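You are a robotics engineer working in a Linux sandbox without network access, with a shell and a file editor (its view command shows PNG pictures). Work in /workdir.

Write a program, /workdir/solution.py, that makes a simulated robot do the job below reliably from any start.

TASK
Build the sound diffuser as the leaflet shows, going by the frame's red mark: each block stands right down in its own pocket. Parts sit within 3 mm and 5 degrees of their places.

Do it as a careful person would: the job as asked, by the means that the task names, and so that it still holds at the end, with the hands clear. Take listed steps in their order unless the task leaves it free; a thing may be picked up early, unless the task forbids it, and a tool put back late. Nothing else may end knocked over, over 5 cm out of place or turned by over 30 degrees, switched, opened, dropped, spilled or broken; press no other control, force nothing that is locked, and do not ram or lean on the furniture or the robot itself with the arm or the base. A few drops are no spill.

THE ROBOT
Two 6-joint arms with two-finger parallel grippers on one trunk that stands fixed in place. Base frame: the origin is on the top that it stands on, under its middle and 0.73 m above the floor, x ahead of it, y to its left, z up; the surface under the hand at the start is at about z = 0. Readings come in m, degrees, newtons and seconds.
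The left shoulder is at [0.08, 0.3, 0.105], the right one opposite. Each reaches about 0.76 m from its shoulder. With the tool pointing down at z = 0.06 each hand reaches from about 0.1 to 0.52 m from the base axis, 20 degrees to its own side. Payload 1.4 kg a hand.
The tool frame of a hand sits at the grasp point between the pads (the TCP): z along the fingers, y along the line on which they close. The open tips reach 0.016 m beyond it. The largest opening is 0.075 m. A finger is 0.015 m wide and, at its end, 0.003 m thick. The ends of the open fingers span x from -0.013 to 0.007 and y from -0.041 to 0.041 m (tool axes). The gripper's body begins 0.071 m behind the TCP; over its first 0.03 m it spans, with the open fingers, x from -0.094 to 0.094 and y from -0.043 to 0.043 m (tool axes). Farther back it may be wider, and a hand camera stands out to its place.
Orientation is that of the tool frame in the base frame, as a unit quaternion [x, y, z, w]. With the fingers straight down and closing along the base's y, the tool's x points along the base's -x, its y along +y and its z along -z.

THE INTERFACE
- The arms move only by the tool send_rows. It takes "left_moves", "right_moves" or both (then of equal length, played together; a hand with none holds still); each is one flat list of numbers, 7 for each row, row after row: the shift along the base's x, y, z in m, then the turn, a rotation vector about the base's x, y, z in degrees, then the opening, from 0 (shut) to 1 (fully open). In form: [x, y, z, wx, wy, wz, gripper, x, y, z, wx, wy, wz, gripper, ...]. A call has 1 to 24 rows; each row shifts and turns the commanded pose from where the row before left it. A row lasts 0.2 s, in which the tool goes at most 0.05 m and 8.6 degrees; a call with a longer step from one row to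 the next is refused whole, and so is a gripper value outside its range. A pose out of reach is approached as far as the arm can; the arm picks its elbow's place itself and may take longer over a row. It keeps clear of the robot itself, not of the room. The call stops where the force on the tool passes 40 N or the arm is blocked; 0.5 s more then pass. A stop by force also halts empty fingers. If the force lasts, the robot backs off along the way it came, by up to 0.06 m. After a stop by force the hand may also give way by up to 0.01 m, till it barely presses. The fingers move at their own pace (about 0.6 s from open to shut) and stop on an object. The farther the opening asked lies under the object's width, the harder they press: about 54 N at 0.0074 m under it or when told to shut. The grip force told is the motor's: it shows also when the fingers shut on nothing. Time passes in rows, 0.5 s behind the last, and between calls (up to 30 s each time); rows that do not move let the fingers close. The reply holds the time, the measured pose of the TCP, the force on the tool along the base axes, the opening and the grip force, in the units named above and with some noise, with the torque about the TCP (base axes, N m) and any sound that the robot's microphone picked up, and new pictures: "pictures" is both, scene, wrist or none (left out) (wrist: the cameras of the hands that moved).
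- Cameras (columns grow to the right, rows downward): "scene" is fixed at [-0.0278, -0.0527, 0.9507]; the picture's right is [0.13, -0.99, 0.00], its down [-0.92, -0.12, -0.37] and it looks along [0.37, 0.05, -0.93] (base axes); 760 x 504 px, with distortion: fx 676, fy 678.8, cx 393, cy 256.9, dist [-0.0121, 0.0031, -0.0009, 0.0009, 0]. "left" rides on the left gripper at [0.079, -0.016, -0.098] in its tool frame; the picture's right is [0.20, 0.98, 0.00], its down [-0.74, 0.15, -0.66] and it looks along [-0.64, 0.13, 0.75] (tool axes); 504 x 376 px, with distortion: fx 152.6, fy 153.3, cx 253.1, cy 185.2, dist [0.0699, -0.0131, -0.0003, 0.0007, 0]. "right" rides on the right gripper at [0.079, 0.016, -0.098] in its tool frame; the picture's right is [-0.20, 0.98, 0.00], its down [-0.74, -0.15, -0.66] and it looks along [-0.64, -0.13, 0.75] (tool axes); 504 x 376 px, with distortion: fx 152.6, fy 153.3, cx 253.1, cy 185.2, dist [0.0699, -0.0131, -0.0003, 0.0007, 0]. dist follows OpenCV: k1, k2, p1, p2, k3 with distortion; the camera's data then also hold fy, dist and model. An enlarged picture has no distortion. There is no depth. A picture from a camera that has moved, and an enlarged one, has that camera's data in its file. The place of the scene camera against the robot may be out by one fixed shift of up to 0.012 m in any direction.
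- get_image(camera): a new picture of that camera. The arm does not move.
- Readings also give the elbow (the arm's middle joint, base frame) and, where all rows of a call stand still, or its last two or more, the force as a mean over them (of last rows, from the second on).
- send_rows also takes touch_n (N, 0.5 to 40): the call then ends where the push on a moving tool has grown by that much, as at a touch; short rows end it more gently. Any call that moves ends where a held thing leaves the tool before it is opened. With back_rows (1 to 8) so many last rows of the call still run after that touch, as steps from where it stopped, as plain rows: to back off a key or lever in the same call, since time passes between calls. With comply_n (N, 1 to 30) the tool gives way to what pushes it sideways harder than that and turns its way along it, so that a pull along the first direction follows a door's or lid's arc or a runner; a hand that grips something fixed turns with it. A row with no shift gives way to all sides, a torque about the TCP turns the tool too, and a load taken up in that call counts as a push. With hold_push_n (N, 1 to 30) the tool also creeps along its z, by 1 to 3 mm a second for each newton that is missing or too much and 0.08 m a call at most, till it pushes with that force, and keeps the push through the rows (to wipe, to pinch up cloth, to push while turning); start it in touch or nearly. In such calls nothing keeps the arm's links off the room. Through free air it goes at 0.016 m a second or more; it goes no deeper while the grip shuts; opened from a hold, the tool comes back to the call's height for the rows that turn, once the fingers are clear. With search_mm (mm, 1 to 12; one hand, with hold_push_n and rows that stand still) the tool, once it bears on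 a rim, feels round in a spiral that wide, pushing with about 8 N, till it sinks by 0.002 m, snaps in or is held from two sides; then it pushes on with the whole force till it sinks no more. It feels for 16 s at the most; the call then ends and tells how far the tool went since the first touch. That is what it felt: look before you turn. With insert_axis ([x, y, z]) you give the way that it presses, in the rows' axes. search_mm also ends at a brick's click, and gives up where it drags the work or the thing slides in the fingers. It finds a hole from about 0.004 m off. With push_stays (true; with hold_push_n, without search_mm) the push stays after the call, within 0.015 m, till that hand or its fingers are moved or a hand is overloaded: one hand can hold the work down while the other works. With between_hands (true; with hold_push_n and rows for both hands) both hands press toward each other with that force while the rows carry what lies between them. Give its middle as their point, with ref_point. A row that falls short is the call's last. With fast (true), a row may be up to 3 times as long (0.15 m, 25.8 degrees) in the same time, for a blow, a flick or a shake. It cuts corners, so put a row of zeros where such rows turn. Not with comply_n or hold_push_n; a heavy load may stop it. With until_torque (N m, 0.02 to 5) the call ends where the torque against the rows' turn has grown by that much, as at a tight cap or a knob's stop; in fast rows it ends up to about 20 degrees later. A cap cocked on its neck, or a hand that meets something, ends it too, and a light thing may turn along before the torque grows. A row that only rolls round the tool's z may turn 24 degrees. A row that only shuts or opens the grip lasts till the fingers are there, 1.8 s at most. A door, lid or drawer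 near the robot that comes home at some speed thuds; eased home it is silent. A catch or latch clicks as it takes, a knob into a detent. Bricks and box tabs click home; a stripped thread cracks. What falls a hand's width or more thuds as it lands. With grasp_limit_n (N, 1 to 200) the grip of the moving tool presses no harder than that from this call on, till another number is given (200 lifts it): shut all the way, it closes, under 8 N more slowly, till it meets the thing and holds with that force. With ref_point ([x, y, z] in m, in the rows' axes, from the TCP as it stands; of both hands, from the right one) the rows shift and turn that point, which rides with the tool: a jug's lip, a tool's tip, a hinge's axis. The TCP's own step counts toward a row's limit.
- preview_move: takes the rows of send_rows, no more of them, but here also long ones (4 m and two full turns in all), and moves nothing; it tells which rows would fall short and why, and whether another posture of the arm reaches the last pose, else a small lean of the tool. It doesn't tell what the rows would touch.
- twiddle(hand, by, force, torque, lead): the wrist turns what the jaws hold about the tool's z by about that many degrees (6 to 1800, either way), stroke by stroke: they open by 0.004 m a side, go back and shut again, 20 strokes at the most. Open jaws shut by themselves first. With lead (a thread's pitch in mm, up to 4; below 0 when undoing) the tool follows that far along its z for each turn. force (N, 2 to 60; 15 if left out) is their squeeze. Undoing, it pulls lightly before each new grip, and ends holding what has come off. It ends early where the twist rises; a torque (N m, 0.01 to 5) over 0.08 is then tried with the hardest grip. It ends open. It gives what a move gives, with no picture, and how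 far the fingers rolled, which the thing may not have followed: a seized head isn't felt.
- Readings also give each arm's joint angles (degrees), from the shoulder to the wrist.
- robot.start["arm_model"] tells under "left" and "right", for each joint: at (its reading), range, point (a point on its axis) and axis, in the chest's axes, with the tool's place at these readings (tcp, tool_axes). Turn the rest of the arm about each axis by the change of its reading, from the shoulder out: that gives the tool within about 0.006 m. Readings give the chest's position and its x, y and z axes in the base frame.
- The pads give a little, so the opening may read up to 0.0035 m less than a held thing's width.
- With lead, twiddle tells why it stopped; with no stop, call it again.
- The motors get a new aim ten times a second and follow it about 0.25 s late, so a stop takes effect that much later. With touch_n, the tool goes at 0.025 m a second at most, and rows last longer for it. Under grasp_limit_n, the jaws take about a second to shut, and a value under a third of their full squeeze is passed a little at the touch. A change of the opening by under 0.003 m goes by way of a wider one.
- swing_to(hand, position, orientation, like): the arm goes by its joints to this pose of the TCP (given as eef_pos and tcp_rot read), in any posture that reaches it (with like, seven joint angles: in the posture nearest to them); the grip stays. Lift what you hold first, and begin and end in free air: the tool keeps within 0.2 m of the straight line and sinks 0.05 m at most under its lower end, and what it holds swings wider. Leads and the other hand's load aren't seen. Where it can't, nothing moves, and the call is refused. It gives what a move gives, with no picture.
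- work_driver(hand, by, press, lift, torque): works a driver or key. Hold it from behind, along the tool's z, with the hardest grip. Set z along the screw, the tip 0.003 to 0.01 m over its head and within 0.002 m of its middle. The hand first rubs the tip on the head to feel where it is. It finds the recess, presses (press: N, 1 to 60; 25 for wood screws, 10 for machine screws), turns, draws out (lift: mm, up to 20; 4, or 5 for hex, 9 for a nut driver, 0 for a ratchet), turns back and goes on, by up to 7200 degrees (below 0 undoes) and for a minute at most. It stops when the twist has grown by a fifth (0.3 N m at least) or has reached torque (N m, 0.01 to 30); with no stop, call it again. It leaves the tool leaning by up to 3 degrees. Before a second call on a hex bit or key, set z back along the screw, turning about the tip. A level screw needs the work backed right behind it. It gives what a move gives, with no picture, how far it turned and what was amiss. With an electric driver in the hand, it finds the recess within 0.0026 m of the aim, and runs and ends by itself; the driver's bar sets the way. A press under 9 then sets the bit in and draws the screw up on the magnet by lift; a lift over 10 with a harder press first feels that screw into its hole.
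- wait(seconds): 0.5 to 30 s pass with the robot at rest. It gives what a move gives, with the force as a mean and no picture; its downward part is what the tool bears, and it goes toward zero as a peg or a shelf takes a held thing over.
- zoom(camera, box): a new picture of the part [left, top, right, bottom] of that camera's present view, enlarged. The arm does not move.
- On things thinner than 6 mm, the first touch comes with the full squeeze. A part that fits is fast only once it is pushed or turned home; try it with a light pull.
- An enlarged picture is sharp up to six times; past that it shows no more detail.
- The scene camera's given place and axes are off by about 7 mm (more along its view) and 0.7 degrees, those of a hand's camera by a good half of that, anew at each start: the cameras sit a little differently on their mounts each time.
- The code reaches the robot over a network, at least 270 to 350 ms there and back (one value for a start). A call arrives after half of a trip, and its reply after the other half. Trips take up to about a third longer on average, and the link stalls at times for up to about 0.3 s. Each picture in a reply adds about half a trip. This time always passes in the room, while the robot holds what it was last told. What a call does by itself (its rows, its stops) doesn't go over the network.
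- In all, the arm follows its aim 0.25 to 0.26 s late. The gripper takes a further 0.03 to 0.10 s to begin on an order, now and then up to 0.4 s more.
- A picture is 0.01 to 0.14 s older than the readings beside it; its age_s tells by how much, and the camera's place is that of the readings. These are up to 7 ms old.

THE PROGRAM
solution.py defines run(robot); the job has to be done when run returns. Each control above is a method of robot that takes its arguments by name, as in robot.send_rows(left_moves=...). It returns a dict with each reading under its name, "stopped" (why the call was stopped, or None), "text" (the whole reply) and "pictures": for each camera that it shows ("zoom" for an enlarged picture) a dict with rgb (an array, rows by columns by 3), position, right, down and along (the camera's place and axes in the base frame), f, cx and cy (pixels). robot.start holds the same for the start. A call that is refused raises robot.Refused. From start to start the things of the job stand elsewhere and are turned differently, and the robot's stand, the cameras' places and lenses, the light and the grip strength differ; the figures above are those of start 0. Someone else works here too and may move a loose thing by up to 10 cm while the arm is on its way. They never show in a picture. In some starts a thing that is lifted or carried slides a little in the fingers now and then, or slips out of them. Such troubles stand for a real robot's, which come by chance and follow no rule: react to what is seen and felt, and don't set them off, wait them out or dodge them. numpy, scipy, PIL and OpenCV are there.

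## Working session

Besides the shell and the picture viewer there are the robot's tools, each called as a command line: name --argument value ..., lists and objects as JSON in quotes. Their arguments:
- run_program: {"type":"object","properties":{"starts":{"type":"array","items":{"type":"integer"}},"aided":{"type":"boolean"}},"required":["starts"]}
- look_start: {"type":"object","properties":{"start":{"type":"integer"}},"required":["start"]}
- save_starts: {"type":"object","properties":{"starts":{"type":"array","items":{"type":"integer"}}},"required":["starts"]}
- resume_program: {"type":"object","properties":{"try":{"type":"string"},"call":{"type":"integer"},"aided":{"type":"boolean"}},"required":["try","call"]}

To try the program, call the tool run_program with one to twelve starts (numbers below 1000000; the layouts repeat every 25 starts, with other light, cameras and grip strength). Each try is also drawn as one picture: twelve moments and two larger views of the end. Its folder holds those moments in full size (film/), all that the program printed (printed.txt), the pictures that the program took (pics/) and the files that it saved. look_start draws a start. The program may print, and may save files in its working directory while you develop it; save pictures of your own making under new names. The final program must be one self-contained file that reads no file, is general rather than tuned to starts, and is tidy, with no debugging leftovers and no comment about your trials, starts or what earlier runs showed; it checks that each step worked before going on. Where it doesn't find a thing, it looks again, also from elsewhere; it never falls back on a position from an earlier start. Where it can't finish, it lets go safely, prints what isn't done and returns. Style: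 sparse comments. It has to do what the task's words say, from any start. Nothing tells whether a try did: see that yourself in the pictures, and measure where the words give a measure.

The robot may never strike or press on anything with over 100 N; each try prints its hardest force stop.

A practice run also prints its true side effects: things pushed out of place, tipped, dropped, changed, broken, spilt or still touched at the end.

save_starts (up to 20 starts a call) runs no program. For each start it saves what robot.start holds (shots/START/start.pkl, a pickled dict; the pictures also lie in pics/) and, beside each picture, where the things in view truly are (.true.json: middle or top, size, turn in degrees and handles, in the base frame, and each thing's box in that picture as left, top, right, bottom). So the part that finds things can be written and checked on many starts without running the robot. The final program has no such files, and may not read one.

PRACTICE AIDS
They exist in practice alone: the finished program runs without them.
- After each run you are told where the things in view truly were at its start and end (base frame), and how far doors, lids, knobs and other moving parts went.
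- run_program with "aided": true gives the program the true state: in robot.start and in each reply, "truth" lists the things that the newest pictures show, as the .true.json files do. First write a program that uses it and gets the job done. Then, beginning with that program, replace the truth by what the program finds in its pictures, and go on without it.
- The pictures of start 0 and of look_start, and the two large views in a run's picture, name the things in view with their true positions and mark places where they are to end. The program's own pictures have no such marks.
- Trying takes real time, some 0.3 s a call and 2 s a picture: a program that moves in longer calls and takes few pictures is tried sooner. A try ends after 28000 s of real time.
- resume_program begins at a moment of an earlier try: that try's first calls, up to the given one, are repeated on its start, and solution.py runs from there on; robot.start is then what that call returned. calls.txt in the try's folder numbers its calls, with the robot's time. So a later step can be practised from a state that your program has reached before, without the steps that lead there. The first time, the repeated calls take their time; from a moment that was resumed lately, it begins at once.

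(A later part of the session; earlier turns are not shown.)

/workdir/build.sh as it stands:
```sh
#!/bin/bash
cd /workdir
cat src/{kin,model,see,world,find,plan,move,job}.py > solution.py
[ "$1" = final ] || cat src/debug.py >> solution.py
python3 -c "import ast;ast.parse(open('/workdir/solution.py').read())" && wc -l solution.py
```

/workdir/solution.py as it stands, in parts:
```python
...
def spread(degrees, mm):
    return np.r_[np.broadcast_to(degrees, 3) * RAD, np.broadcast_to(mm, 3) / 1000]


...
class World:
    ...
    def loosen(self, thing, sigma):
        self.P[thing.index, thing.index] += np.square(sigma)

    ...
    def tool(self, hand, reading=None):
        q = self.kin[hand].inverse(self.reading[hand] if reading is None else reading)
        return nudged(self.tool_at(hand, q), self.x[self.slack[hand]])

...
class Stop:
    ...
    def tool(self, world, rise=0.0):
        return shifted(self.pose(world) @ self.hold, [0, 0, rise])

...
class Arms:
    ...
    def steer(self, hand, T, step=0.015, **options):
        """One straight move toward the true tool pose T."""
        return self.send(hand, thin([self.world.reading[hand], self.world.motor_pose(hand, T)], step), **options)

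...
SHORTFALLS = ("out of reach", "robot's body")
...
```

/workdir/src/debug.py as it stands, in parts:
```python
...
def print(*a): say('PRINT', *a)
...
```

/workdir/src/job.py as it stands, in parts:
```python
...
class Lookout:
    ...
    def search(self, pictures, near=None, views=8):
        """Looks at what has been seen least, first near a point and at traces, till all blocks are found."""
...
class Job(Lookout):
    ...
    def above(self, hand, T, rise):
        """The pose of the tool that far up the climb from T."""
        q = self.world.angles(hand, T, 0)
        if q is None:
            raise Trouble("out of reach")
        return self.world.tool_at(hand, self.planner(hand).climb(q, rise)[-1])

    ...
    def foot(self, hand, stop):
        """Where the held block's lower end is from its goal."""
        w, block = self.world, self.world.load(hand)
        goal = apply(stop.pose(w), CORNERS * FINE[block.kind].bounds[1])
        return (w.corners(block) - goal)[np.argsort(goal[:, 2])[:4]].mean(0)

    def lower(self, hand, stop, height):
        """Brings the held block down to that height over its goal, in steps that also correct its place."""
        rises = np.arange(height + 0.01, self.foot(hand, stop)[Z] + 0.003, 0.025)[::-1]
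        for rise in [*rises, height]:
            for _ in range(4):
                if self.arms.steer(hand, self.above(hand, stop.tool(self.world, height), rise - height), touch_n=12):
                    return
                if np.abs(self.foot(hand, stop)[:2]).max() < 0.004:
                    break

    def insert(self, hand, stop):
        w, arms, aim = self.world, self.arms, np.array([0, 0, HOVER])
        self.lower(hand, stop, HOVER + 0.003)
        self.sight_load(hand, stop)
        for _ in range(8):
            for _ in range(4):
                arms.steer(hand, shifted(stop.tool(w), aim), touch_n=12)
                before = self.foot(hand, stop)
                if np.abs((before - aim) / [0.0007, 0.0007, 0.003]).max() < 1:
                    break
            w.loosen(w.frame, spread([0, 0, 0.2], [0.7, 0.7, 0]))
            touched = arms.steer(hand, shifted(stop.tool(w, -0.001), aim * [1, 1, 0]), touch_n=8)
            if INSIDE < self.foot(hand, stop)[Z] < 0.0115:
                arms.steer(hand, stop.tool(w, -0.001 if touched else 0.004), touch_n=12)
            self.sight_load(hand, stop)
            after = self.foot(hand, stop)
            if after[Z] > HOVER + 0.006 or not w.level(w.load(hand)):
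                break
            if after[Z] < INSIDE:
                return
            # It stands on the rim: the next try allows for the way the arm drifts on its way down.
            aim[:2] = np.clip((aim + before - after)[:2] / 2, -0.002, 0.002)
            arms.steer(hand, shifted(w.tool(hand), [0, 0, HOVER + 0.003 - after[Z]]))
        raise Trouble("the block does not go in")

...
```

```bash
cd /workdir && cat src/world.py
```

```text
# ---------------------------------------------------------------- what is known

SLACK, IN_POCKET = spread(0.25, 0.9), spread([0.2, 0.2, 1], [0.5, 0.5, 0.2])
PARK = {"left": np.array([15, -15, 85, 80, 0, 0]) * RAD, "right": np.array([-15, -15, 85, 80, 0, 0]) * RAD}
SURE, SEEN, GONE, MARGIN = 0.75, 0.45, 0.3, 0.08
HERE = np.eye(4)


class Trouble(Exception):
    """A step did not work out; the work goes on from a fresh look."""


class Thing:
    """T is the pose in the axes of the parent: the room, a hand's name or the frame."""

    def __init__(self, kind, index):
        self.kind, self.index = kind, index
        self.T, self.parent, self.pocket = HERE, None, None
        self.known = False
        self.score = self.failures = self.misses = 0


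class World:
    """A Kalman filter over the arms' and cameras' errors and the poses of all things."""

    def __init__(self, start):
        self.kin = {h: Kinematics(start["arm_model"][h], np.array(start["chest position"])) for h in HANDS}
        self.reading = {h: read_pose(start, h) for h in HANDS}
        self.eye = {h: inv(self.reading[h]) @ camera_pose(start["pictures"][h]) for h in HANDS}
        self.tint = {camera: table_tint(pic) for camera, pic in start["pictures"].items()}
        self.size = 0
        self.joints, self.base, self.mount, self.slack = ({h: self.claim(n) for h in HANDS} for n in (5, 6, 6, 6))
        self.mount["scene"] = self.claim(6)
        self.frame = Thing(FRAME, self.claim(6))
        self.blocks = [Thing(kind, self.claim(6)) for kind in range(4) for _ in range(4)]
        self.fingers = {h: Thing(FINGERS, self.claim(6)) for h in HANDS}
        self.leaflets, self.zones = [], []
        self.sightings, self.mishaps = {h: 0 for h in HANDS}, {h: [] for h in HANDS}
        self.x, self.P = np.zeros(self.size), np.zeros((self.size, self.size))
        self.restart(self.mount["scene"], spread(0.8, 10))
        for h in HANDS:
            self.restart(self.joints[h], np.array([0.5, 0.7, 2.5, 2.5, 2.2]) * RAD)
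            self.restart(self.base[h], spread(0.8, [9, 7, 6]))
            self.restart(self.mount[h], spread(0.45, [3, 3, 5]))
            self.set(self.fingers[h], np.eye(4), spread(0.4, 0.5), h)

    def claim(self, n):
        self.size += n
        return np.arange(self.size - n, self.size)

    def restart(self, index, sigma):
        self.P[index], self.P[:, index] = 0, 0
        self.P[index, index] = np.square(sigma)

    def loosen(self, thing, sigma):
        self.P[thing.index, thing.index] += np.square(sigma)

    def set(self, thing, T, sigma, parent=None, pocket=None):
        thing.T, thing.parent, thing.known, thing.pocket = T, parent, True, pocket
        self.x[thing.index] = 0
        self.restart(thing.index, sigma)

    def forget(self, thing):
        """Its last place is kept as a hint for the search."""
        self.set(thing, self.pose(thing), spread(0, 0))
        thing.known = False

    def things(self):
        return [t for t in [self.frame] + self.blocks if t.known]

    def load(self, hand):
        return next((b for b in self.blocks if b.parent == hand), None)

    def parked(self, hand):
        return apart(self.reading[hand], self.kin[hand].forward(PARK[hand]))[0] < 0.03

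    def calibrated(self, hand):
        return self.sightings[hand] >= 2

    def foot(self, hand):
        return np.r_[self.kin[hand].base, 0]

    def stand(self, hand):
        return nudged(np.eye(4), self.x[self.base[hand]], self.foot(hand))

    def tool_at(self, hand, q):
        """The true pose of the tool at these motor angles."""
        return self.stand(hand) @ self.kin[hand].forward(q + np.r_[0, self.x[self.joints[hand]]])

    def angles(self, hand, T, room=2 * RAD):
        """The motor angles that bring the tool to T, or None."""
        kin = self.kin[hand]
        q = kin.inverse(inv(self.stand(hand)) @ T)
        q[1:] -= self.x[self.joints[hand]]
        return q if kin.room(q) >= room else None

    def tool(self, hand, reading=None):
        q = self.kin[hand].inverse(self.reading[hand] if reading is None else reading)
        return nudged(self.tool_at(hand, q), self.x[self.slack[hand]])

    def motor_pose(self, hand, T):
        """The reading at which the tool would truly be at T, near the present posture."""
        q = self.angles(hand, nudged(T, -self.x[self.slack[hand]]), -RAD)
        if q is None:
            raise Trouble("out of reach")
        return self.kin[hand].forward(q)

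    def mounted(self, hand):
        return self.eye[hand] @ nudged(np.eye(4), self.x[self.mount[hand]])

    def camera(self, pic):
        if pic.camera == "scene":
            return nudged(pic.told, self.x[self.mount["scene"]])
        return self.tool(pic.camera, pic.reading) @ self.mounted(pic.camera)

    def local(self, thing):
        return nudged(thing.T, self.x[thing.index])

    def pose(self, thing):
        if thing.parent is None:
            return self.local(thing)
        return (self.tool(thing.parent) if thing.parent in HANDS else self.pose(thing.parent)) @ self.local(thing)

    def depends(self, item):
        """The entries of the state that a hand, the scene camera or a thing hangs on."""
        if item is None:
            return np.zeros(0, int)
        if item in HANDS:
            return np.r_[self.joints[item], self.base[item], self.slack[item], self.mount[item]]
        return self.mount[item] if item == "scene" else np.r_[item.index, self.depends(item.parent)]

    def solids(self, without=()):
        return ([(FINE[t.kind].boxes, self.pose(t)) for t in self.things() if t not in without]
                + [(LEAFLET[None], T) for T in self.leaflets])

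    def corners(self, block):
        return apply(self.pose(block), CORNERS * FINE[block.kind].bounds[1])

    def level(self, block):
        return np.abs(self.pose(block)[Z, :3]).max() > 0.99

    def rests(self, kind, T):
        """Whether a block could be at T: in touch with something, but not sunk into it."""
        solids = self.solids()

        def room(pts):
            return min(pts[:, Z].min(), *(box_distance(pts[:, None], S, boxes.transpose(1, 0, 2)).min()
                                          for boxes, S in solids))

        skin = block_points(kind)
        return room(apply(T, np.r_[0.75 * skin, [[0, 0, 0]]])) > 0 and room(apply(T, skin)) < 0.007

    def vacant(self, kind):
        taken = [b.pocket for b in self.blocks]
        return [(r, c) for r in range(4) for c in range(4) if PATTERN[r][c] == kind and (r, c) not in taken]

    def stands_in(self, block, pocket):
        T = inv(self.pose(self.frame) @ pocket_pose(*pocket)) @ self.pose(block)
        return np.linalg.norm(T[:2, 3]) < 0.008 and -0.012 < T[Z, 3] < 0.006 and abs(T[2, 2]) > math.cos(9 * RAD)

    def count_in(self, block):
        """Takes a block that is found in a pocket of its kind as placed."""
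        for pocket in self.vacant(block.kind) * (block.pocket is None):
            if self.stands_in(block, pocket):
                self.set(block, pocket_pose(*pocket), IN_POCKET, self.frame, pocket)

    def new_posture(self, hand):
        """Forgets the play that the joints had at the last posture."""
        self.x[self.slack[hand]] = 0
        self.restart(self.slack[hand], SLACK)

    def link(self, pic, thing):
        """How the thing seems to turn and shift in the picture with each entry of the state."""
        T, A = self.pose(thing), np.zeros((6, self.size))
        for i in np.union1d(self.depends(pic.camera), self.depends(thing)):
            self.x[i] += 1e-6
            S = pic.T @ inv(self.camera(pic)) @ self.pose(thing)
            self.x[i] -= 1e-6
            D = S[:3, :3] @ T[:3, :3].T
            A[:, i] = np.r_[D[2, 1], D[0, 2], D[1, 0], S[:3, 3] - T[:3, 3]] / 1e-6
        return A

    def trial(self, pic, thing, P, solids):
        """The score, the share in view, and the state and its doubt after a fit that starts from the doubt P."""
        held, before = thing.parent == pic.camera, self.x.copy()
        for _ in range(2):
            T, A = self.pose(thing), self.link(pic, thing)
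            doubt = A @ P @ A.T + 1e-12 * np.eye(6)
            agreement, nudge, H, pull = pic.fit(thing.kind, T, doubt, solids, held)
            score, shown = pic.judge(thing.kind, nudged(T, nudge), solids, held)
            gain = P @ A.T @ np.linalg.inv(np.eye(6) + H @ doubt)
            self.x = self.x + gain @ pull
            pic.T = self.camera(pic)
            if score < GONE or np.abs(nudge / spread(1, 5)).max() < 1:
                break
        x, self.x, P = self.x, before, P - gain @ H @ A @ P
        pic.T = self.camera(pic)
        return agreement, score, shown, x, (P + P.T) / 2

    def sight(self, pic, thing, upsets=(), least=SEEN):
        """Fits the thing to the picture and learns from it; upsets tell how far it may have been shifted.
        True if it is seen, False if it is not there, None if the picture cannot tell."""
        solids = [] if thing.kind == FINGERS else self.solids([thing])
        pic.T, thing.score = self.camera(pic), 0
        glimpse = 0.08 if thing is self.frame else 0.15
        if pic.judge(thing.kind, self.pose(thing), solids, thing.parent == pic.camera)[1] < glimpse:
            return None
        best = self.trial(pic, thing, self.P, solids)
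        for upset in upsets:
            if best[0] < SURE:
                P = self.P.copy()
                P[thing.index, thing.index] += np.square(upset)
                other = self.trial(pic, thing, P, solids)
                if other[0] > best[0] + MARGIN and other[1] > max(least + MARGIN, best[1] - 0.02) and other[2] > 0.25:
                    best = other
        _, thing.score, shown, x, P = best
        if thing.score < least or shown < glimpse:
            return False if thing.score < GONE and shown > 0.6 else None
        self.x, self.P = x, P
        pic.T = self.camera(pic)
        return True


def read_pose(reply, hand):
    return pose(Rotation.from_quat(reply[hand + "_tcp_rot"]).as_matrix(), reply[hand + "_eef_pos"])
```

```bash
cd /workdir && cat > t90.py <<'EOF'
import re,glob,numpy as np
rows=[]
for f in sorted(glob.glob('runs/02[2-9]_*/log.txt')+glob.glob('runs/03*_*/log.txt')):
    L=open(f).read().split('\n')
    for i,l in enumerate(L):
        if "{'touch_n': 8}" in l and 'foot' in l:
            j=i-1
            m=re.search(r'foot \[([^\]]*)\]',L[j])
            if not m: continue
            b=[float(x) for x in m[1].split(',')]
            a=[float(x) for x in re.search(r'foot \[([^\]]*)\]',l)[1].split(',')]
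            rows.append((f,i,b,a))
B=np.array([r[2] for r in rows]);A=np.array([r[3] for r in rows])
print(len(rows),np.percentile(B[:,2],[0,1,50,99,100]),np.percentile(np.abs(B[:,:2]).max(1),[50,90,99,100]))
for r in rows:
    if r[2][2]>23 or max(map(abs,r[2][:2]))>3.2: print(r)
n=0
for f in sorted(glob.glob('runs/02[2-9]_*/log.txt')+glob.glob('runs/03*_*/log.txt')):
    for l in open(f):
        if "{'touch_n': 12}" in l and ('out of reach' in l or "robot's body" in l): print(f[5:20],l[:200].strip())
EOF
python3 t90.py
```

```text
1358 [13.68   16.3814 19.015  21.83   26.28  ] [ 0.47    0.76    2.1043 10.64  ]
('runs/023_start124/log.txt', 482, [0.98, -0.8, 24.02], [-1.69, 1.22, 15.73])
('runs/024_start132/log.txt', 296, [0.69, 1.01, 24.43], [0.76, -0.04, 0.21])
('runs/034_start500042/log.txt', 431, [-4.59, -8.35, 26.28], [-4.35, -9.91, 29.71])
('runs/034_start500067/log.txt', 410, [-3.48, -10.64, 25.37], [-1.95, 22.92, 13.0])
022_start102/lo #223 t399 l 3 {'touch_n': 12} out of reach tcp [163.0, 343.0, 73.0] miss [-0.1, 0.1, 4.7] F [1.9, -0.9, 0.3] gap 0.0551
034_start500042 #242 t426 r 2 {'touch_n': 12} out of reach tcp [380.0, 1.0, 154.0] miss [2.4, 2.7, -2.9] F [3.2, 3.3, 0.7] gap 0.0412 foot [2.87, 3.56, 58.81] tilt [-2.8, -3.1] yaw 0.1
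034_start500067 #229 t413 r 2 {'touch_n': 12} out of reach tcp [380.0, 1.0, 153.0] miss [3.2, 3.2, -2.6] F [0.4, 0.3, -1.2] gap 0.0414 foot [3.89, 4.26, 59.05] tilt [-2.3, -2.6] yaw 0.2
```

```bash
cd /workdir && cp -r src src_034 && python3 - <<'EOF'
p='src/job.py'
s=open(p).read()
old='''            for _ in range(4):
                if self.arms.steer(hand, self.above(hand, stop.tool(self.world, height), rise - height), touch_n=12):
                    return
                if np.abs(self.foot(hand, stop)[:2]).max() < 0.004:
                    break
'''
new='''            for _ in range(4):
                why = self.arms.steer(hand, self.above(hand, stop.tool(self.world, height), rise - height), touch_n=12)
                if why and why not in SHORTFALLS:
                    return
                if why or np.abs(self.foot(hand, stop)[:2]).max() < 0.004:
                    break
'''
assert old in s
s=s.replace(old,new)
old='''                    break
            w.loosen(w.frame, spread([0, 0, 0.2], [0.7, 0.7, 0]))
'''
new='''                    break
            if np.abs(before[:2]).max() > 0.005:
                break
            w.loosen(w.frame, spread([0, 0, 0.2], [0.7, 0.7, 0]))
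'''
assert old in s
s=s.replace(old,new)
open(p,'w').write(s)
EOF
cat mkresume.py; python3 mkresume.py 034_start500067 219 3; tail -5 solution.py; sed -n 215,222p runs/034_start500067/calls.txt | cut -c1-150
```

```text
# dev: python3 mkresume.py RUN CALL [steps] -> solution.py that goes on from the logged state at that look
exec(open('dev.py').read())
import base64, zlib, subprocess
name,n=sys.argv[1],int(sys.argv[2]); steps=int(sys.argv[3]) if len(sys.argv)>3 else 90
st,L=load_run(name)
l=[l for l in L if l[0] in('look','pick','detour') and l[1]==n][0]
d=[l for l in L if l[0] in('detour','bare')][0]
blob=base64.b64encode(zlib.compress(pickle.dumps(({k:v for k,v in st.items() if k!='truth'},l[3],d[4],d[5])))).decode()
subprocess.run('./build.sh')
open('solution.py','a').write(f'''

import base64, zlib
_ST, _SNAP, _SPOTS, _BARE = _pk.loads(zlib.decompress(base64.b64decode("{blob}")))
STEPS = {steps}
def _run(robot):
    robot.start = _ST
    j = Job(robot); w = j.world; s = _SNAP
    w.x = s['x'].copy(); w.P = s['P'].astype(float); w.P = (w.P + w.P.T) / 2 + 1e-12 * np.eye(len(w.x)); w.leaflets = s['leaflets']; w.zones = s['zones']; w.sightings = dict(s['sightings'])
    for t, (T, par, known, pocket) in zip([w.frame] + w.blocks, s['things']):
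        t.T, t.parent, t.known, t.pocket = T, w.frame if par == 'frame' else par, known, pocket
    j.spots, j.bare = _SPOTS, _BARE
    j.arms.note(robot.wait(seconds=0.5))
    for h in HANDS: j.arms.grip[h] = SQUEEZE if w.load(h) else min(OPENING, j.arms.gap(h))
    j.raise_hands = lambda: None
    j.work()
''')
2163 solution.py
    j.spots, j.bare = _SPOTS, _BARE
    j.arms.note(robot.wait(seconds=0.5))
    for h in HANDS: j.arms.grip[h] = SQUEEZE if w.load(h) else min(OPENING, j.arms.gap(h))
    j.raise_hands = lambda: None
    j.work()
215 392.6 s zoom
216 393.6 s preview_move
217 394.1 s preview_move
218 397.7 s send_rows
219 398.1 s zoom
220 400.0 s send_rows
221 400.4 s zoom
222 402.3 s send_rows
```

```bash
cd /workdir && python3 mkresume.py 034_start500067 226 7
```

```text
2163 solution.py
```

resume_program --try "034_start500067" --call 226

```text
start 500067: the program ran to its end; ended at 454 s after 32 calls; force stops 0; side effects: none; picture: runs/035_start500067/film.png
truly, at the start (base frame, m): diffuser frame middle [0.319, -0.066, 0.016], turned -90.0 degrees; short block middle [0.215, -0.217, 0.015], turned 22.0 degrees; short block middle [0.154, -0.021, 0.015], turned -85.0 degrees; short block middle [0.491, 0.193, 0.015], turned -92.0 degrees; short block middle [0.368, 0.088, 0.015], turned -89.0 degrees; medium block middle [0.463, -0.142, 0.028], turned -98.0 degrees; medium block middle [0.164, -0.142, 0.028], turned -120.0 degrees; medium block middle [0.118, 0.154, 0.028], turned -55.0 degrees; medium block middle [0.301, -0.223, 0.028], turned -79.0 degrees; long block middle [0.471, -0.27, 0.04], turned -90.0 degrees; long block middle [0.294, 0.102, 0.04], turned -105.0 degrees; long block middle [0.304,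 0.192, 0.04], turned -102.0 degrees; long block middle [0.375, -0.303, 0.04], turned -103.0 degrees; extra long block middle [0.428, -0.375, 0.053], turned -86.0 degrees; extra long block middle [0.217, -0.325, 0.053], turned -76.0 degrees; extra long block middle [0.448, 0.084, 0.053], turned -140.0 degrees
truly, at the end (base frame, m): diffuser frame middle [0.317, -0.066, 0.016], turned -91.0 degrees; short block middle [0.247, -0.089, 0.033], turned -91.0 degrees; short block middle [0.339, -0.137, 0.033], turned -91.0 degrees; medium block middle [0.387, -0.137, 0.046], turned 179.0 degrees; medium block middle [0.247, 0.005, 0.046], turned 179.0 degrees; medium block middle [0.293, -0.089, 0.046], turned -90.0 degrees; long block middle [0.471, -0.27, 0.04], turned -90.0 degrees; long block middle [0.388, 0.004, 0.058], turned -90.0 degrees; long block middle [0.304, 0.192, 0.04], turned -102.0 degrees; long block middle [0.369, -0.381, 0.021], turned -79.0 degrees; extra long block middle [0.428, -0.375, 0.053], turned -86.0 degrees; extra long block middle [0.217, -0.325, 0.053], turned -76.0 degrees; extra long block middle [0.448, 0.084, 0.053], turned -140.0 degrees; extra long block middle [0.374, 0.155, 0.053], turned -96.0 degrees; ball grille middle [0.248, 0.45, 0.151], turned -90.0 degrees; scrap tray middle [0.288, 0.31, 0.014], turned -90.0 degrees
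seated 9 calls 32 sim 454.0 real 53 cpu 4 troubles ['long block: stopped in row 8 (right hand): the held th', 'Blocks that are not in their pockets: long, long, long']
```

```bash
cd /workdir && cut -c1-240 runs/035_start500067/log.txt | head -80
```

```text
PLACE (0, 0) q [46.0, 37.0, 60.0, 70.0, -7.0, -47.0] cost 0
  #3 t413 r 5   tcp [383.0, 2.0, 160.0] miss [5.8, 5.5, -0.3] F [-2.6, -2.6, -2.7] gap 0.0414 foot [7.23, 7.26, 67.13] tilt [-2.9, -3.1] yaw 0.3
  #4 look r f 319 drift [0.4, 0.8, 0.4]
      see b10 True 0.80/0.94 [-0.2, -1.2, -0.2] [0.6, -0.1, 0.3]
      see frame True 0.61/0.92 0.63/0.92 [-2.1, -1.0, 1.7] [-0.4, 0.4, 0.0]
      see b14 True 0.56/0.69 0.65/0.73 [-1.8, -2.5, 0.1] [-0.0, -0.0, 1.9]
    => foot [9.07, 7.96, 66.96] tilt [-3.4, -4.1] yaw 0.4 held [1.5, 0.2, 35.7]
  #5 t415 r 2 {'touch_n': 12}  tcp [380.0, -1.0, 151.0] miss [2.1, 0.4, -3.9] F [2.4, 2.4, -0.6] gap 0.0414 foot [3.3, 1.21, 57.68] tilt [-2.3, -2.1] yaw 0.1
  #6 t417 r 3 {'touch_n': 12}  tcp [380.0, 3.0, 129.0] miss [0.6, 2.1, 3.1] F [-5.0, -5.2, -5.6] gap 0.0414 foot [0.69, 2.11, 35.0] tilt [-0.1, -0.0] yaw 0.1
  #7 t418 r 2 {'touch_n': 12}  tcp [376.0, -3.0, 118.0] miss [-3.6, -4.2, 1.2] F [2.1, 2.0, 1.0] gap 0.0414 foot [-5.14, -5.76, 23.93] tilt [1.2, 1.2] yaw 0.1
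  #8 t419 r 2 {'touch_n': 12}  tcp [376.0, -4.0, 113.0] miss [-3.3, -4.3, -3.6] F [0.2, 0.4, -1.5] gap 0.0414 foot [-4.29, -5.6, 18.93] tilt [0.8, 0.9] yaw -0.1
  #9 t420 r 2 {'touch_n': 12}  tcp [376.0, -3.0, 117.0] miss [-3.8, -3.8, 1.1] F [-2.3, -2.9, -2.7] gap 0.0414 foot [-4.68, -4.92, 23.58] tilt [0.7, 0.8] yaw -0.3
  #10 t421 r 2 {'touch_n': 12}  tcp [377.0, -2.0, 116.0] miss [-2.8, -2.6, -0.0] F [-1.4, -0.3, -1.8] gap 0.0414 foot [-3.57, -3.64, 22.4] tilt [0.6, 0.7] yaw -0.1
  #11 look r f 379 drift [0.4, 0.6, 0.2]
      see b10 True 0.82/0.93 [-0.0, -0.0, 0.1] [-0.0, 0.0, -0.0]
      see frame True 0.62/0.87 0.63/0.87 [-0.0, 0.6, 1.1] [-0.2, 0.2, 0.0]
      see b14 True 0.67/0.75 0.80/0.78 [0.8, 2.5, 0.0] [-0.0, -0.0, -2.3]
    => foot [-4.63, -4.12, 22.66] tilt [0.7, 0.8] yaw -0.1 held [1.6, 0.2, 35.7]
  #12 t423 r 2 {'touch_n': 12}  tcp [378.0, -2.0, 112.0] miss [-1.3, -2.7, -1.4] F [2.9, 2.4, 0.8] gap 0.0414 foot [-2.15, -3.62, 17.97] tilt [0.6, 0.7] yaw -0.2
  #13 t424 r 2 {'touch_n': 12}  tcp [379.0, 2.0, 110.0] miss [-0.9, 1.3, -2.4] F [1.4, 1.7, 0.0] gap 0.0414 foot [-1.17, 1.02, 16.62] tilt [0.2, 0.1] yaw 0.2
  #14 t426 r 2 {'touch_n': 12}  tcp [379.0, 1.0, 113.0] miss [-0.4, -0.2, 0.3] F [3.4, 5.8, 2.0] gap 0.0414 foot [-0.52, -0.13, 19.26] tilt [0.1, -0.1] yaw 0.0
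  #15 t427 r 3 {'touch_n': 8}  tcp [379.0, 2.0, 94.0] miss [-0.5, 0.9, 0.9] F [0.0, -1.8, 0.3] gap 0.0414 foot [-0.35, 0.95, -0.22] tilt [-0.1, -0.1] yaw 0.2
  #16 look r f 369 drift [0.9, 0.5, 0.3]
      see b10 True 0.78/0.91 [0.0, -0.0, 0.0] [-0.0, -0.0, -0.0]
      see frame True 0.64/0.95 0.64/0.95 [0.3, 0.7, 1.0] [-0.3, 0.0, 0.1]
    => foot [0.4, 1.3, -0.01] tilt [-0.0, -0.2] yaw -0.0 held [1.6, 0.2, 35.7]
  #17 t430 r 3   tcp [379.0, 1.0, 94.0] miss [-0.5, -0.9, -0.2] F [2.4, 0.3, 0.9] gap 0.0495 foot [-0.06, 0.2, -0.19] tilt [-0.0, -0.0] yaw -0.1
  #18 t432 r 7   tcp [387.0, 9.0, 148.0] miss [7.8, 7.3, 5.8] F [-1.3, -2.3, -2.4] gap 0.0495 
  #19 look r f 396 drift [0.4, 1.0, 0.3]
      see frame True 0.46/0.93 0.54/0.92 [0.0, -0.5, 0.3] [-0.1, 0.0, 0.3]
SEATED b10 True [0.1, 0.5, -0.1] [-0.0, -0.1]
PICK right b9 [365.0, -301.0, 40.0] lean 10 q [2.0, 5.0, 108.0, 59.0, -10.0, -79.0] cost 0.0 cpu 3
  #22 t437 r 12   tcp [356.0, -316.0, 134.0] miss [-8.0, -9.3, -3.8] F [0.9, 1.5, 0.0] gap 0.0554 
  #23 look r f 344 drift [0.4, 0.8, 0.1]
      see frame None [0.0, -0.0, 0.0] [0.0, -0.0, 0.0]
  #24 t439 r 3   tcp [363.0, -308.0, 107.0] miss [-0.2, -1.2, 0.7] F [1.7, -1.4, 0.4] gap 0.0554 
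  #25 look r f 654 drift [0.4, 0.7, 0.0]
      see frame None [-0.0, -0.0, 0.0] [-0.0, 0.0, -0.0]
  #26 t441 r 3 {'touch_n': 12}  tcp [363.0, -307.0, 87.0] miss [-0.6, -0.5, 0.7] F [1.4, 0.0, 1.1] gap 0.0554 
  #27 t442 r 2 {'touch_n': 12}  tcp [363.0, -308.0, 77.0] miss [-0.5, -1.3, 0.1] F [1.8, 0.3, 0.9] gap 0.0554 
  #28 t444 r 3   tcp [363.0, -306.0, 76.0] miss [-0.3, 1.8, -0.5] F [-1.3, -0.3, 0.4] gap 0.0414 
PLACE (2, 3) q [40.0, -1.0, 110.0, 59.0, -8.0, -53.0] cost 0
  #29 t446 r 17  stopped in row 8 (right hand): the held thing left the tool; the commanded pose is now the measured one tcp [357.0, -268.0, 141.0] miss [78.9, -140.1, -24.5] F [-0.2, 0.6, 0.3] gap 0.0304 
!! Trouble in travel stopped in row 8 (right hand): the held thing left the tool; the commanded pose is now the measured one
PRINT long block: stopped in row 8 (right hand): the held thing left the tool; the commanded pose is now the measured one
FORGET b9 [358.0, -262.0, 105.0]
  #30 t448 r 3   tcp [357.0, -268.0, 141.0] miss [-0.4, -0.2, -0.1] F [-0.3, 0.3, -1.5] gap 0.0554 
  #31 t450 r 7   tcp [356.0, -268.0, 191.0] miss [-0.6, -0.1, 0.4] F [-0.9, 0.5, -0.9] gap 0.0554 
  #32 t454 r 18   tcp [287.0, -353.0, 260.0] miss [0.6, 2.0, -0.3] F [0.2, 0.2, 0.8] gap 0.0554 
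PRINT Blocks that are not in their pockets: long, long, long, extra long, extra long, extra long, extra long
```

```bash
cd /workdir && sed -n 60,152p src/model.py; cat src/find.py
```

```text
                    line += 1
                    edges += [(middle + a * s * WALL / 2 + b * t + up * z, b, a * s, n2, STRIP, False, line)
                              for t in spots]
        for s in (1, -1):
            middle, half = a * s * (INNER + OUTER) / 2, a * (OUTER - INNER) / 2 + b * OUTER
            boxes.append([middle - half, middle + half + up * RIM])
            line += 2
            for t in spots:
                marked = a[0] * s < 0 and abs(t) < MARK
                edges.append((a * s * OUTER + b * t + up * RIM, b, a * s, up, RED if marked else BLACK, False, line))
                edges.append((a * s * OUTER + b * t, b, a * s, -up, BLACK, False, line - 1))
                faces.append((middle + b * t + up * RIM, up, RED if marked else BLACK))
    faces += [(np.array([(i - 1.5) * PITCH, (j - 1.5) * PITCH, FLOOR]), up, BLACK)
              for i in range(4) for j in range(4)]
    return Shape(boxes, edges, faces)


# A leaflet and its stand: x out of its back, z up its face from the middle of its lower edge.
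LEAFLET, LEAFLET_LEAN = np.array([[0, -0.21, 0], [0.15, 0.21, 0.297]]), 30 * RAD


def pocket_pose(row, col):
    """Where the block of this pocket stands, in the frame's axes."""
    return pose(None, [(1.5 - row) * PITCH, (1.5 - col) * PITCH, FLOOR + LENGTHS[PATTERN[row][col]] / 2])


def hidden_by(boxes, T, eye, pts):
    """Which points have one of the boxes between them and the eye."""
    p = (pts - T[:3, 3]) @ T[:3, :3]
    ray = (eye - T[:3, 3]) @ T[:3, :3] - p
    ray = np.where(np.abs(ray) < 1e-9, 1e-9, ray)[:, None]
    a = (boxes[:, 0] + 2e-4 - p[:, None]) / ray
    b = (boxes[:, 1] - 2e-4 - p[:, None]) / ray
    enter, leave = np.minimum(a, b).max(2), np.maximum(a, b).min(2)
    return ((enter < leave) & (leave > 0) & (enter < 1)).any(1)


# ---------------------------------------------------------------- the hand's shape, in tool axes

OPENING, FINGER_BACK = 0.075, 0.007
# A finger's cross-sections in mm: z, the edge that faces away from the camera, the thickness.
FINGER = np.array([[16, -7.2, 2.1], [8, -14.4, 3.8], [0, -20.8, 4.6], [-10, -27.3, 6.3], [-20, -33.9, 10.2],
                   [-30, -41.2, 14.5], [-40, -62, 18], [-56, -99, 24], [-71, -99, 24]]) / 1000


def finger_corners(gap, side):
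    return np.array([[x, side * (gap / 2 + y), z] for z, front, thick in FINGER
                     for x in (front, FINGER_BACK) for y in (0, thick)])


def fingers_shape():
    """The outline of the open fingers as the hand's camera sees them."""
    x, y, z = AXES
    edges, faces = [], []
    for side in (1, -1):
        corners = finger_corners(OPENING + 0.001, side).reshape(-1, 4, 3)[:6]
        for line, (nodes, out) in enumerate(((corners[:, 0], -side * y), (corners[:, 3], side * y))):
            for a, b in zip(nodes, nodes[1:]):
                edges += [(a + t * (b - a), (b - a) / np.linalg.norm(b - a), x - z + out, z - x + out, BLACK, False,
                           3 * (side + 1) + line) for t in (0.17, 0.5, 0.83)]
        edges += [(corners[0, 2:].mean(0), y, x, z - x / 2, BLACK, False, 3 * (side + 1) + 2)] * 2
        faces += [((c[0] + c[3]) / 2, x, BLACK) for c in corners[1:]]
    return Shape([[-0.04 * np.ones(3), -0.04 * np.ones(3)]], edges, faces)


FRAME, FINGERS = 4, 5
FINE = [block_shape(k, 0.004, (-0.8, -0.3, 0.3, 0.8)) for k in range(4)] + [frame_shape(5), fingers_shape()]
COARSE = [block_shape(k, 0.012, (-0.55, 0.55)) for k in range(4)] + [frame_shape(2), fingers_shape()]


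def hand_points(hand, gap):
    """Points on the hand's skin, each with a radius."""
    pts = []
    for z in (0.016, 0.01, 0.004, -0.003, -0.01, -0.018, -0.026, -0.034, -0.042, -0.049, -0.056, -0.07):
        front, thick = (np.interp(-z, -FINGER[:, 0], FINGER[:, k]) for k in (1, 2))
        for x in np.linspace(front, FINGER_BACK, 2 if z > -0.02 else 3 if z > -0.05 else 6):
            pts += [(x, s * (gap / 2 + y), z, 0) for s in (1, -1) for y in (0, thick + 0.001)]
    pts += [(x, y, -0.083, 0.012) for x in (-0.086, -0.058, -0.031, -0.004) for y in (-0.033, 0, 0.033)]
    pts += [(-0.05, 0, -0.105, 0.042), (-0.044, 0, -0.145, 0.034)]
    y = -0.018 if hand == "left" else 0.018
    pts += [(0.089, y, -0.109, 0.018)] + [(0.089 - t, y * (1 - 7 * t), -0.109 - 0.13 * t, 0.008) for t in (0.03, 0.06)]
    return np.array(pts)


def block_points(kind):
    half = np.array([SIDE, SIDE, LENGTHS[kind]]) / 2
    return np.r_[COARSE[kind].at, CORNERS * half]


def box_distance(pts, T, box):
    """Signed distances of points from a box."""
    d = np.abs((pts - T[:3, 3]) @ T[:3, :3] - (box[0] + box[1]) / 2) - (box[1] - box[0]) / 2
    return np.sqrt((np.maximum(d, 0) ** 2).sum(-1)) + np.minimum(d.max(-1), 0)


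# ---------------------------------------------------------------- finding things

UPRIGHT, LYING = np.eye(3), turns(Y, math.pi / 2)


def turned_at(places, axes):
    """Poses with each of the axes at each of the places."""
    return pose(np.tile(axes, (len(places), 1, 1)), np.repeat(places, len(axes), 0))


def match_many(pic, kind, poses, tolerance):
    parts = [pic.match(COARSE[kind], poses[k:k + 1500], tolerance) for k in range(0, len(poses), 1500)]
    return np.concatenate(parts, 1) if parts else np.zeros((2, 0))


def peaks(poses, score, least, count, spacing):
    """The best poses, no two of them close together."""
    found = []
    while len(found) < count and len(score) and score.max() > least:
        found.append(poses[score.argmax()])
        score = score * (np.linalg.norm(poses[:, :3, 3] - found[-1][:3, 3], axis=1) > spacing)
    return found


def frame_guesses(pic, least=0.2):
    """Poses of the frame that put its mark on something red and fit the picture."""
    places = grid([0.0, -0.8, RIM], [0.6, 0.8, RIM + 1e-3], 0.004)
    like, in_view = pic.colour_at(places, RED)
    places = places[(like > 0.5) & in_view]
    places = places[RANDOM.permutation(len(places))[:250]]
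    poses = turned_at(places, turns(Z, np.arange(0, 360, 5) * RAD)) @ pose(None, [(INNER + OUTER) / 2, 0, -RIM])
    score, shown = match_many(pic, FRAME, poses, 0.008)
    return peaks(poses, score * np.minimum(1, shown / 0.6), least, 4, 0.03)


def support(pictures, kind, T, solids):
    """A function that tells for nudges of T how well all the pictures together bear them out."""
    shape, views = COARSE[kind], []
    for pic in pictures:
        if pic.match(shape, T[None], 0.005)[1][0] > 0.05:
            views.append((pic, pic.unhidden(apply(T, shape.points), solids)))

    def score(xs, tolerance):
        poses = nudge_all(T, xs)
        total, weight = np.zeros(len(xs)), np.full(len(xs), 0.3)
        for pic, clear in views:
            good, shown = pic.match(shape, poses, max(tolerance, 0.002), clear)
            w = shown ** 2 * (0.3 + good)
            total, weight = total + w * good, weight + w
        return total / weight

    return score


def refine(pictures, kind, T, solids, step, tolerance):
    score = support(pictures, kind, T, solids)
    T = nudged(T, home_in(score, np.r_[np.zeros((1, 6)), RANDOM.normal(size=(60, 6)) * step], step, tolerance, 5))
    return support(pictures, kind, T, solids)(np.zeros((1, 6)), 0.002)[0], T


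def find_leaflets(pictures, middle):
    """Sheets that lean back behind the frame: paper inside their lower and side edges, none outside."""
    lower, sides = grid([-0.19], [0.2], 0.038)[:, 0], grid([0.02], [0.2], 0.035)[:, 0]
    points = []
    for sign, d in ((1, 0.004), (1, 0.012), (1, 0.03), (-1, -0.004), (-1, -0.012), (-1, -0.03)):
        points += [(min(d, 0) * 0.9, y, max(d, d / 2), sign) for y in lower]
        points += [(0, side * (0.21 - d), z, sign) for z in sides for side in (1, -1)]
    points = np.array(points)

    def score(poses):
        pts, total = points[:, :3] @ poses[:, :3, :3].transpose(0, 2, 1) + poses[:, None, :3, 3], 0
        for pic in pictures:
            paper, in_view = pic.colour_at(pts, PAPER)
            table = pic.colour_at(pts, TABLE)[0]
            total += (in_view * np.where(points[:, 3] > 0, paper - 2 * table, table / 2 - paper)).mean(1)
        return total

    places = grid([middle[0] + 0.05, middle[1] - 0.8, 0], [0.7, middle[1] + 0.8, 1e-3], [0.008, 0.016, 1])
    poses = turned_at(places, turns(Y, np.array([LEAFLET_LEAN])))
    step, found = spread([0, 0, 1.5], [5, 10, 0]), []
    for T in peaks(poses, score(poses), 0.03, 4, 0.42):
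        T = nudged(T, home_in(lambda xs, _: score(nudge_all(T, xs)), np.zeros((8, 6)), step, 0))
        found.append((score(T[None])[0], T))
    return found


def block_guesses(pic, kind, places, axes, solids):
    """The likeliest poses of a block in one picture, from these middles and turns."""
    around = np.r_[[[0, 0, 0]], 0.009 * AXES, -0.009 * AXES]
    like, in_view = pic.colour_at(places[:, None] + around, kind)
    places = places[in_view[:, 0] & ((like * in_view).sum(1) > 0.55 * in_view.sum(1))]
    places = places[pic.unhidden(places, solids)]
    poses = turned_at(places, axes)
    score, shown = match_many(pic, kind, poses, 0.004)
    return peaks(poses, score * np.minimum(1, shown / 0.6), 0.35, 5, 0.02)


def table_fits(pictures, kind, lying, y, solids):
    """Scores and poses of blocks that stand, or lie, on the table round y."""
    z = SIDE / 2 if lying else LENGTHS[kind] / 2
    axes = turns(Z, np.arange(0, 180 if lying else 90, 15) * RAD) @ (LYING if lying else UPRIGHT)
    places, guesses = grid([-0.05, y - 0.48, z], [0.7, y + 0.48, z + 1e-3], 0.005), []
    for pic in pictures:
        for T in block_guesses(pic, kind, places, axes, solids):
            if all(apart(T, S)[0] > 0.008 for S in guesses):
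                guesses.append(T)
    return [refine(pictures, kind, T, solids, spread([0, 0, 6], [3, 3, 0]), 0.004) for T in guesses]


def pocket_fits(pictures, kind, frame, solids):
    """Scores and poses of blocks that stand in any of the pockets."""
    places = grid([-1.5 * PITCH] * 2 + [FLOOR + LENGTHS[kind] / 2], [2 * PITCH] * 3, [PITCH, PITCH, 1])
    return [refine(pictures, kind, T, solids, spread([0, 0, 1], [1, 1, 0]), 0.003) for T in frame @ pose(None, places)
            if support(pictures, kind, T, solids)(np.zeros((1, 6)), 0.004)[0] > 0.4]


def loose_fits(pictures, kind, near, solids):
    """Scores and poses of blocks that have come to rest in any way, where the pictures agree on their colour."""
    places = grid([near[0] - 0.22, near[1] - 0.22, 0.015], [near[0] + 0.22, near[1] + 0.22, 0.16], 0.007)
    places = places[sum(np.prod(pic.colour_at(places, kind), 0) for pic in pictures) > 0.8]
    for boxes, T in solids:
        places = places[box_distance(places, T, boxes[0]) > 0.008]
    votes = np.zeros(len(places))
    for pic in pictures:
        like, in_view = pic.colour_at(places, kind)
        votes += (in_view & pic.unhidden(places, solids)) * np.minimum(like - 0.45, 0.25)
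    places, votes = places[votes > 0.25], votes[votes > 0.25]
    tree = KDTree(places)
    mass = np.array([votes[i].sum() for i in tree.query_ball_point(places, 0.02)])
    fits = []
    for T in peaks(pose(None, places), mass, 5, 4, 0.03):
        xs = np.c_[Rotation.random(3000, RANDOM).as_rotvec(), RANDOM.normal(size=(3000, 3)) * 0.006]
        score = support(pictures, kind, T, [])
        for S in nudge_all(T, xs[np.argsort(-score(xs, 0.008))[:6]]):
            S = refine(pictures, kind, S, solids, spread(8, 5), 0.007)[1]
            fits.append(refine(pictures, kind, S, solids, spread(3, 2), 0.003))
    return fits
```

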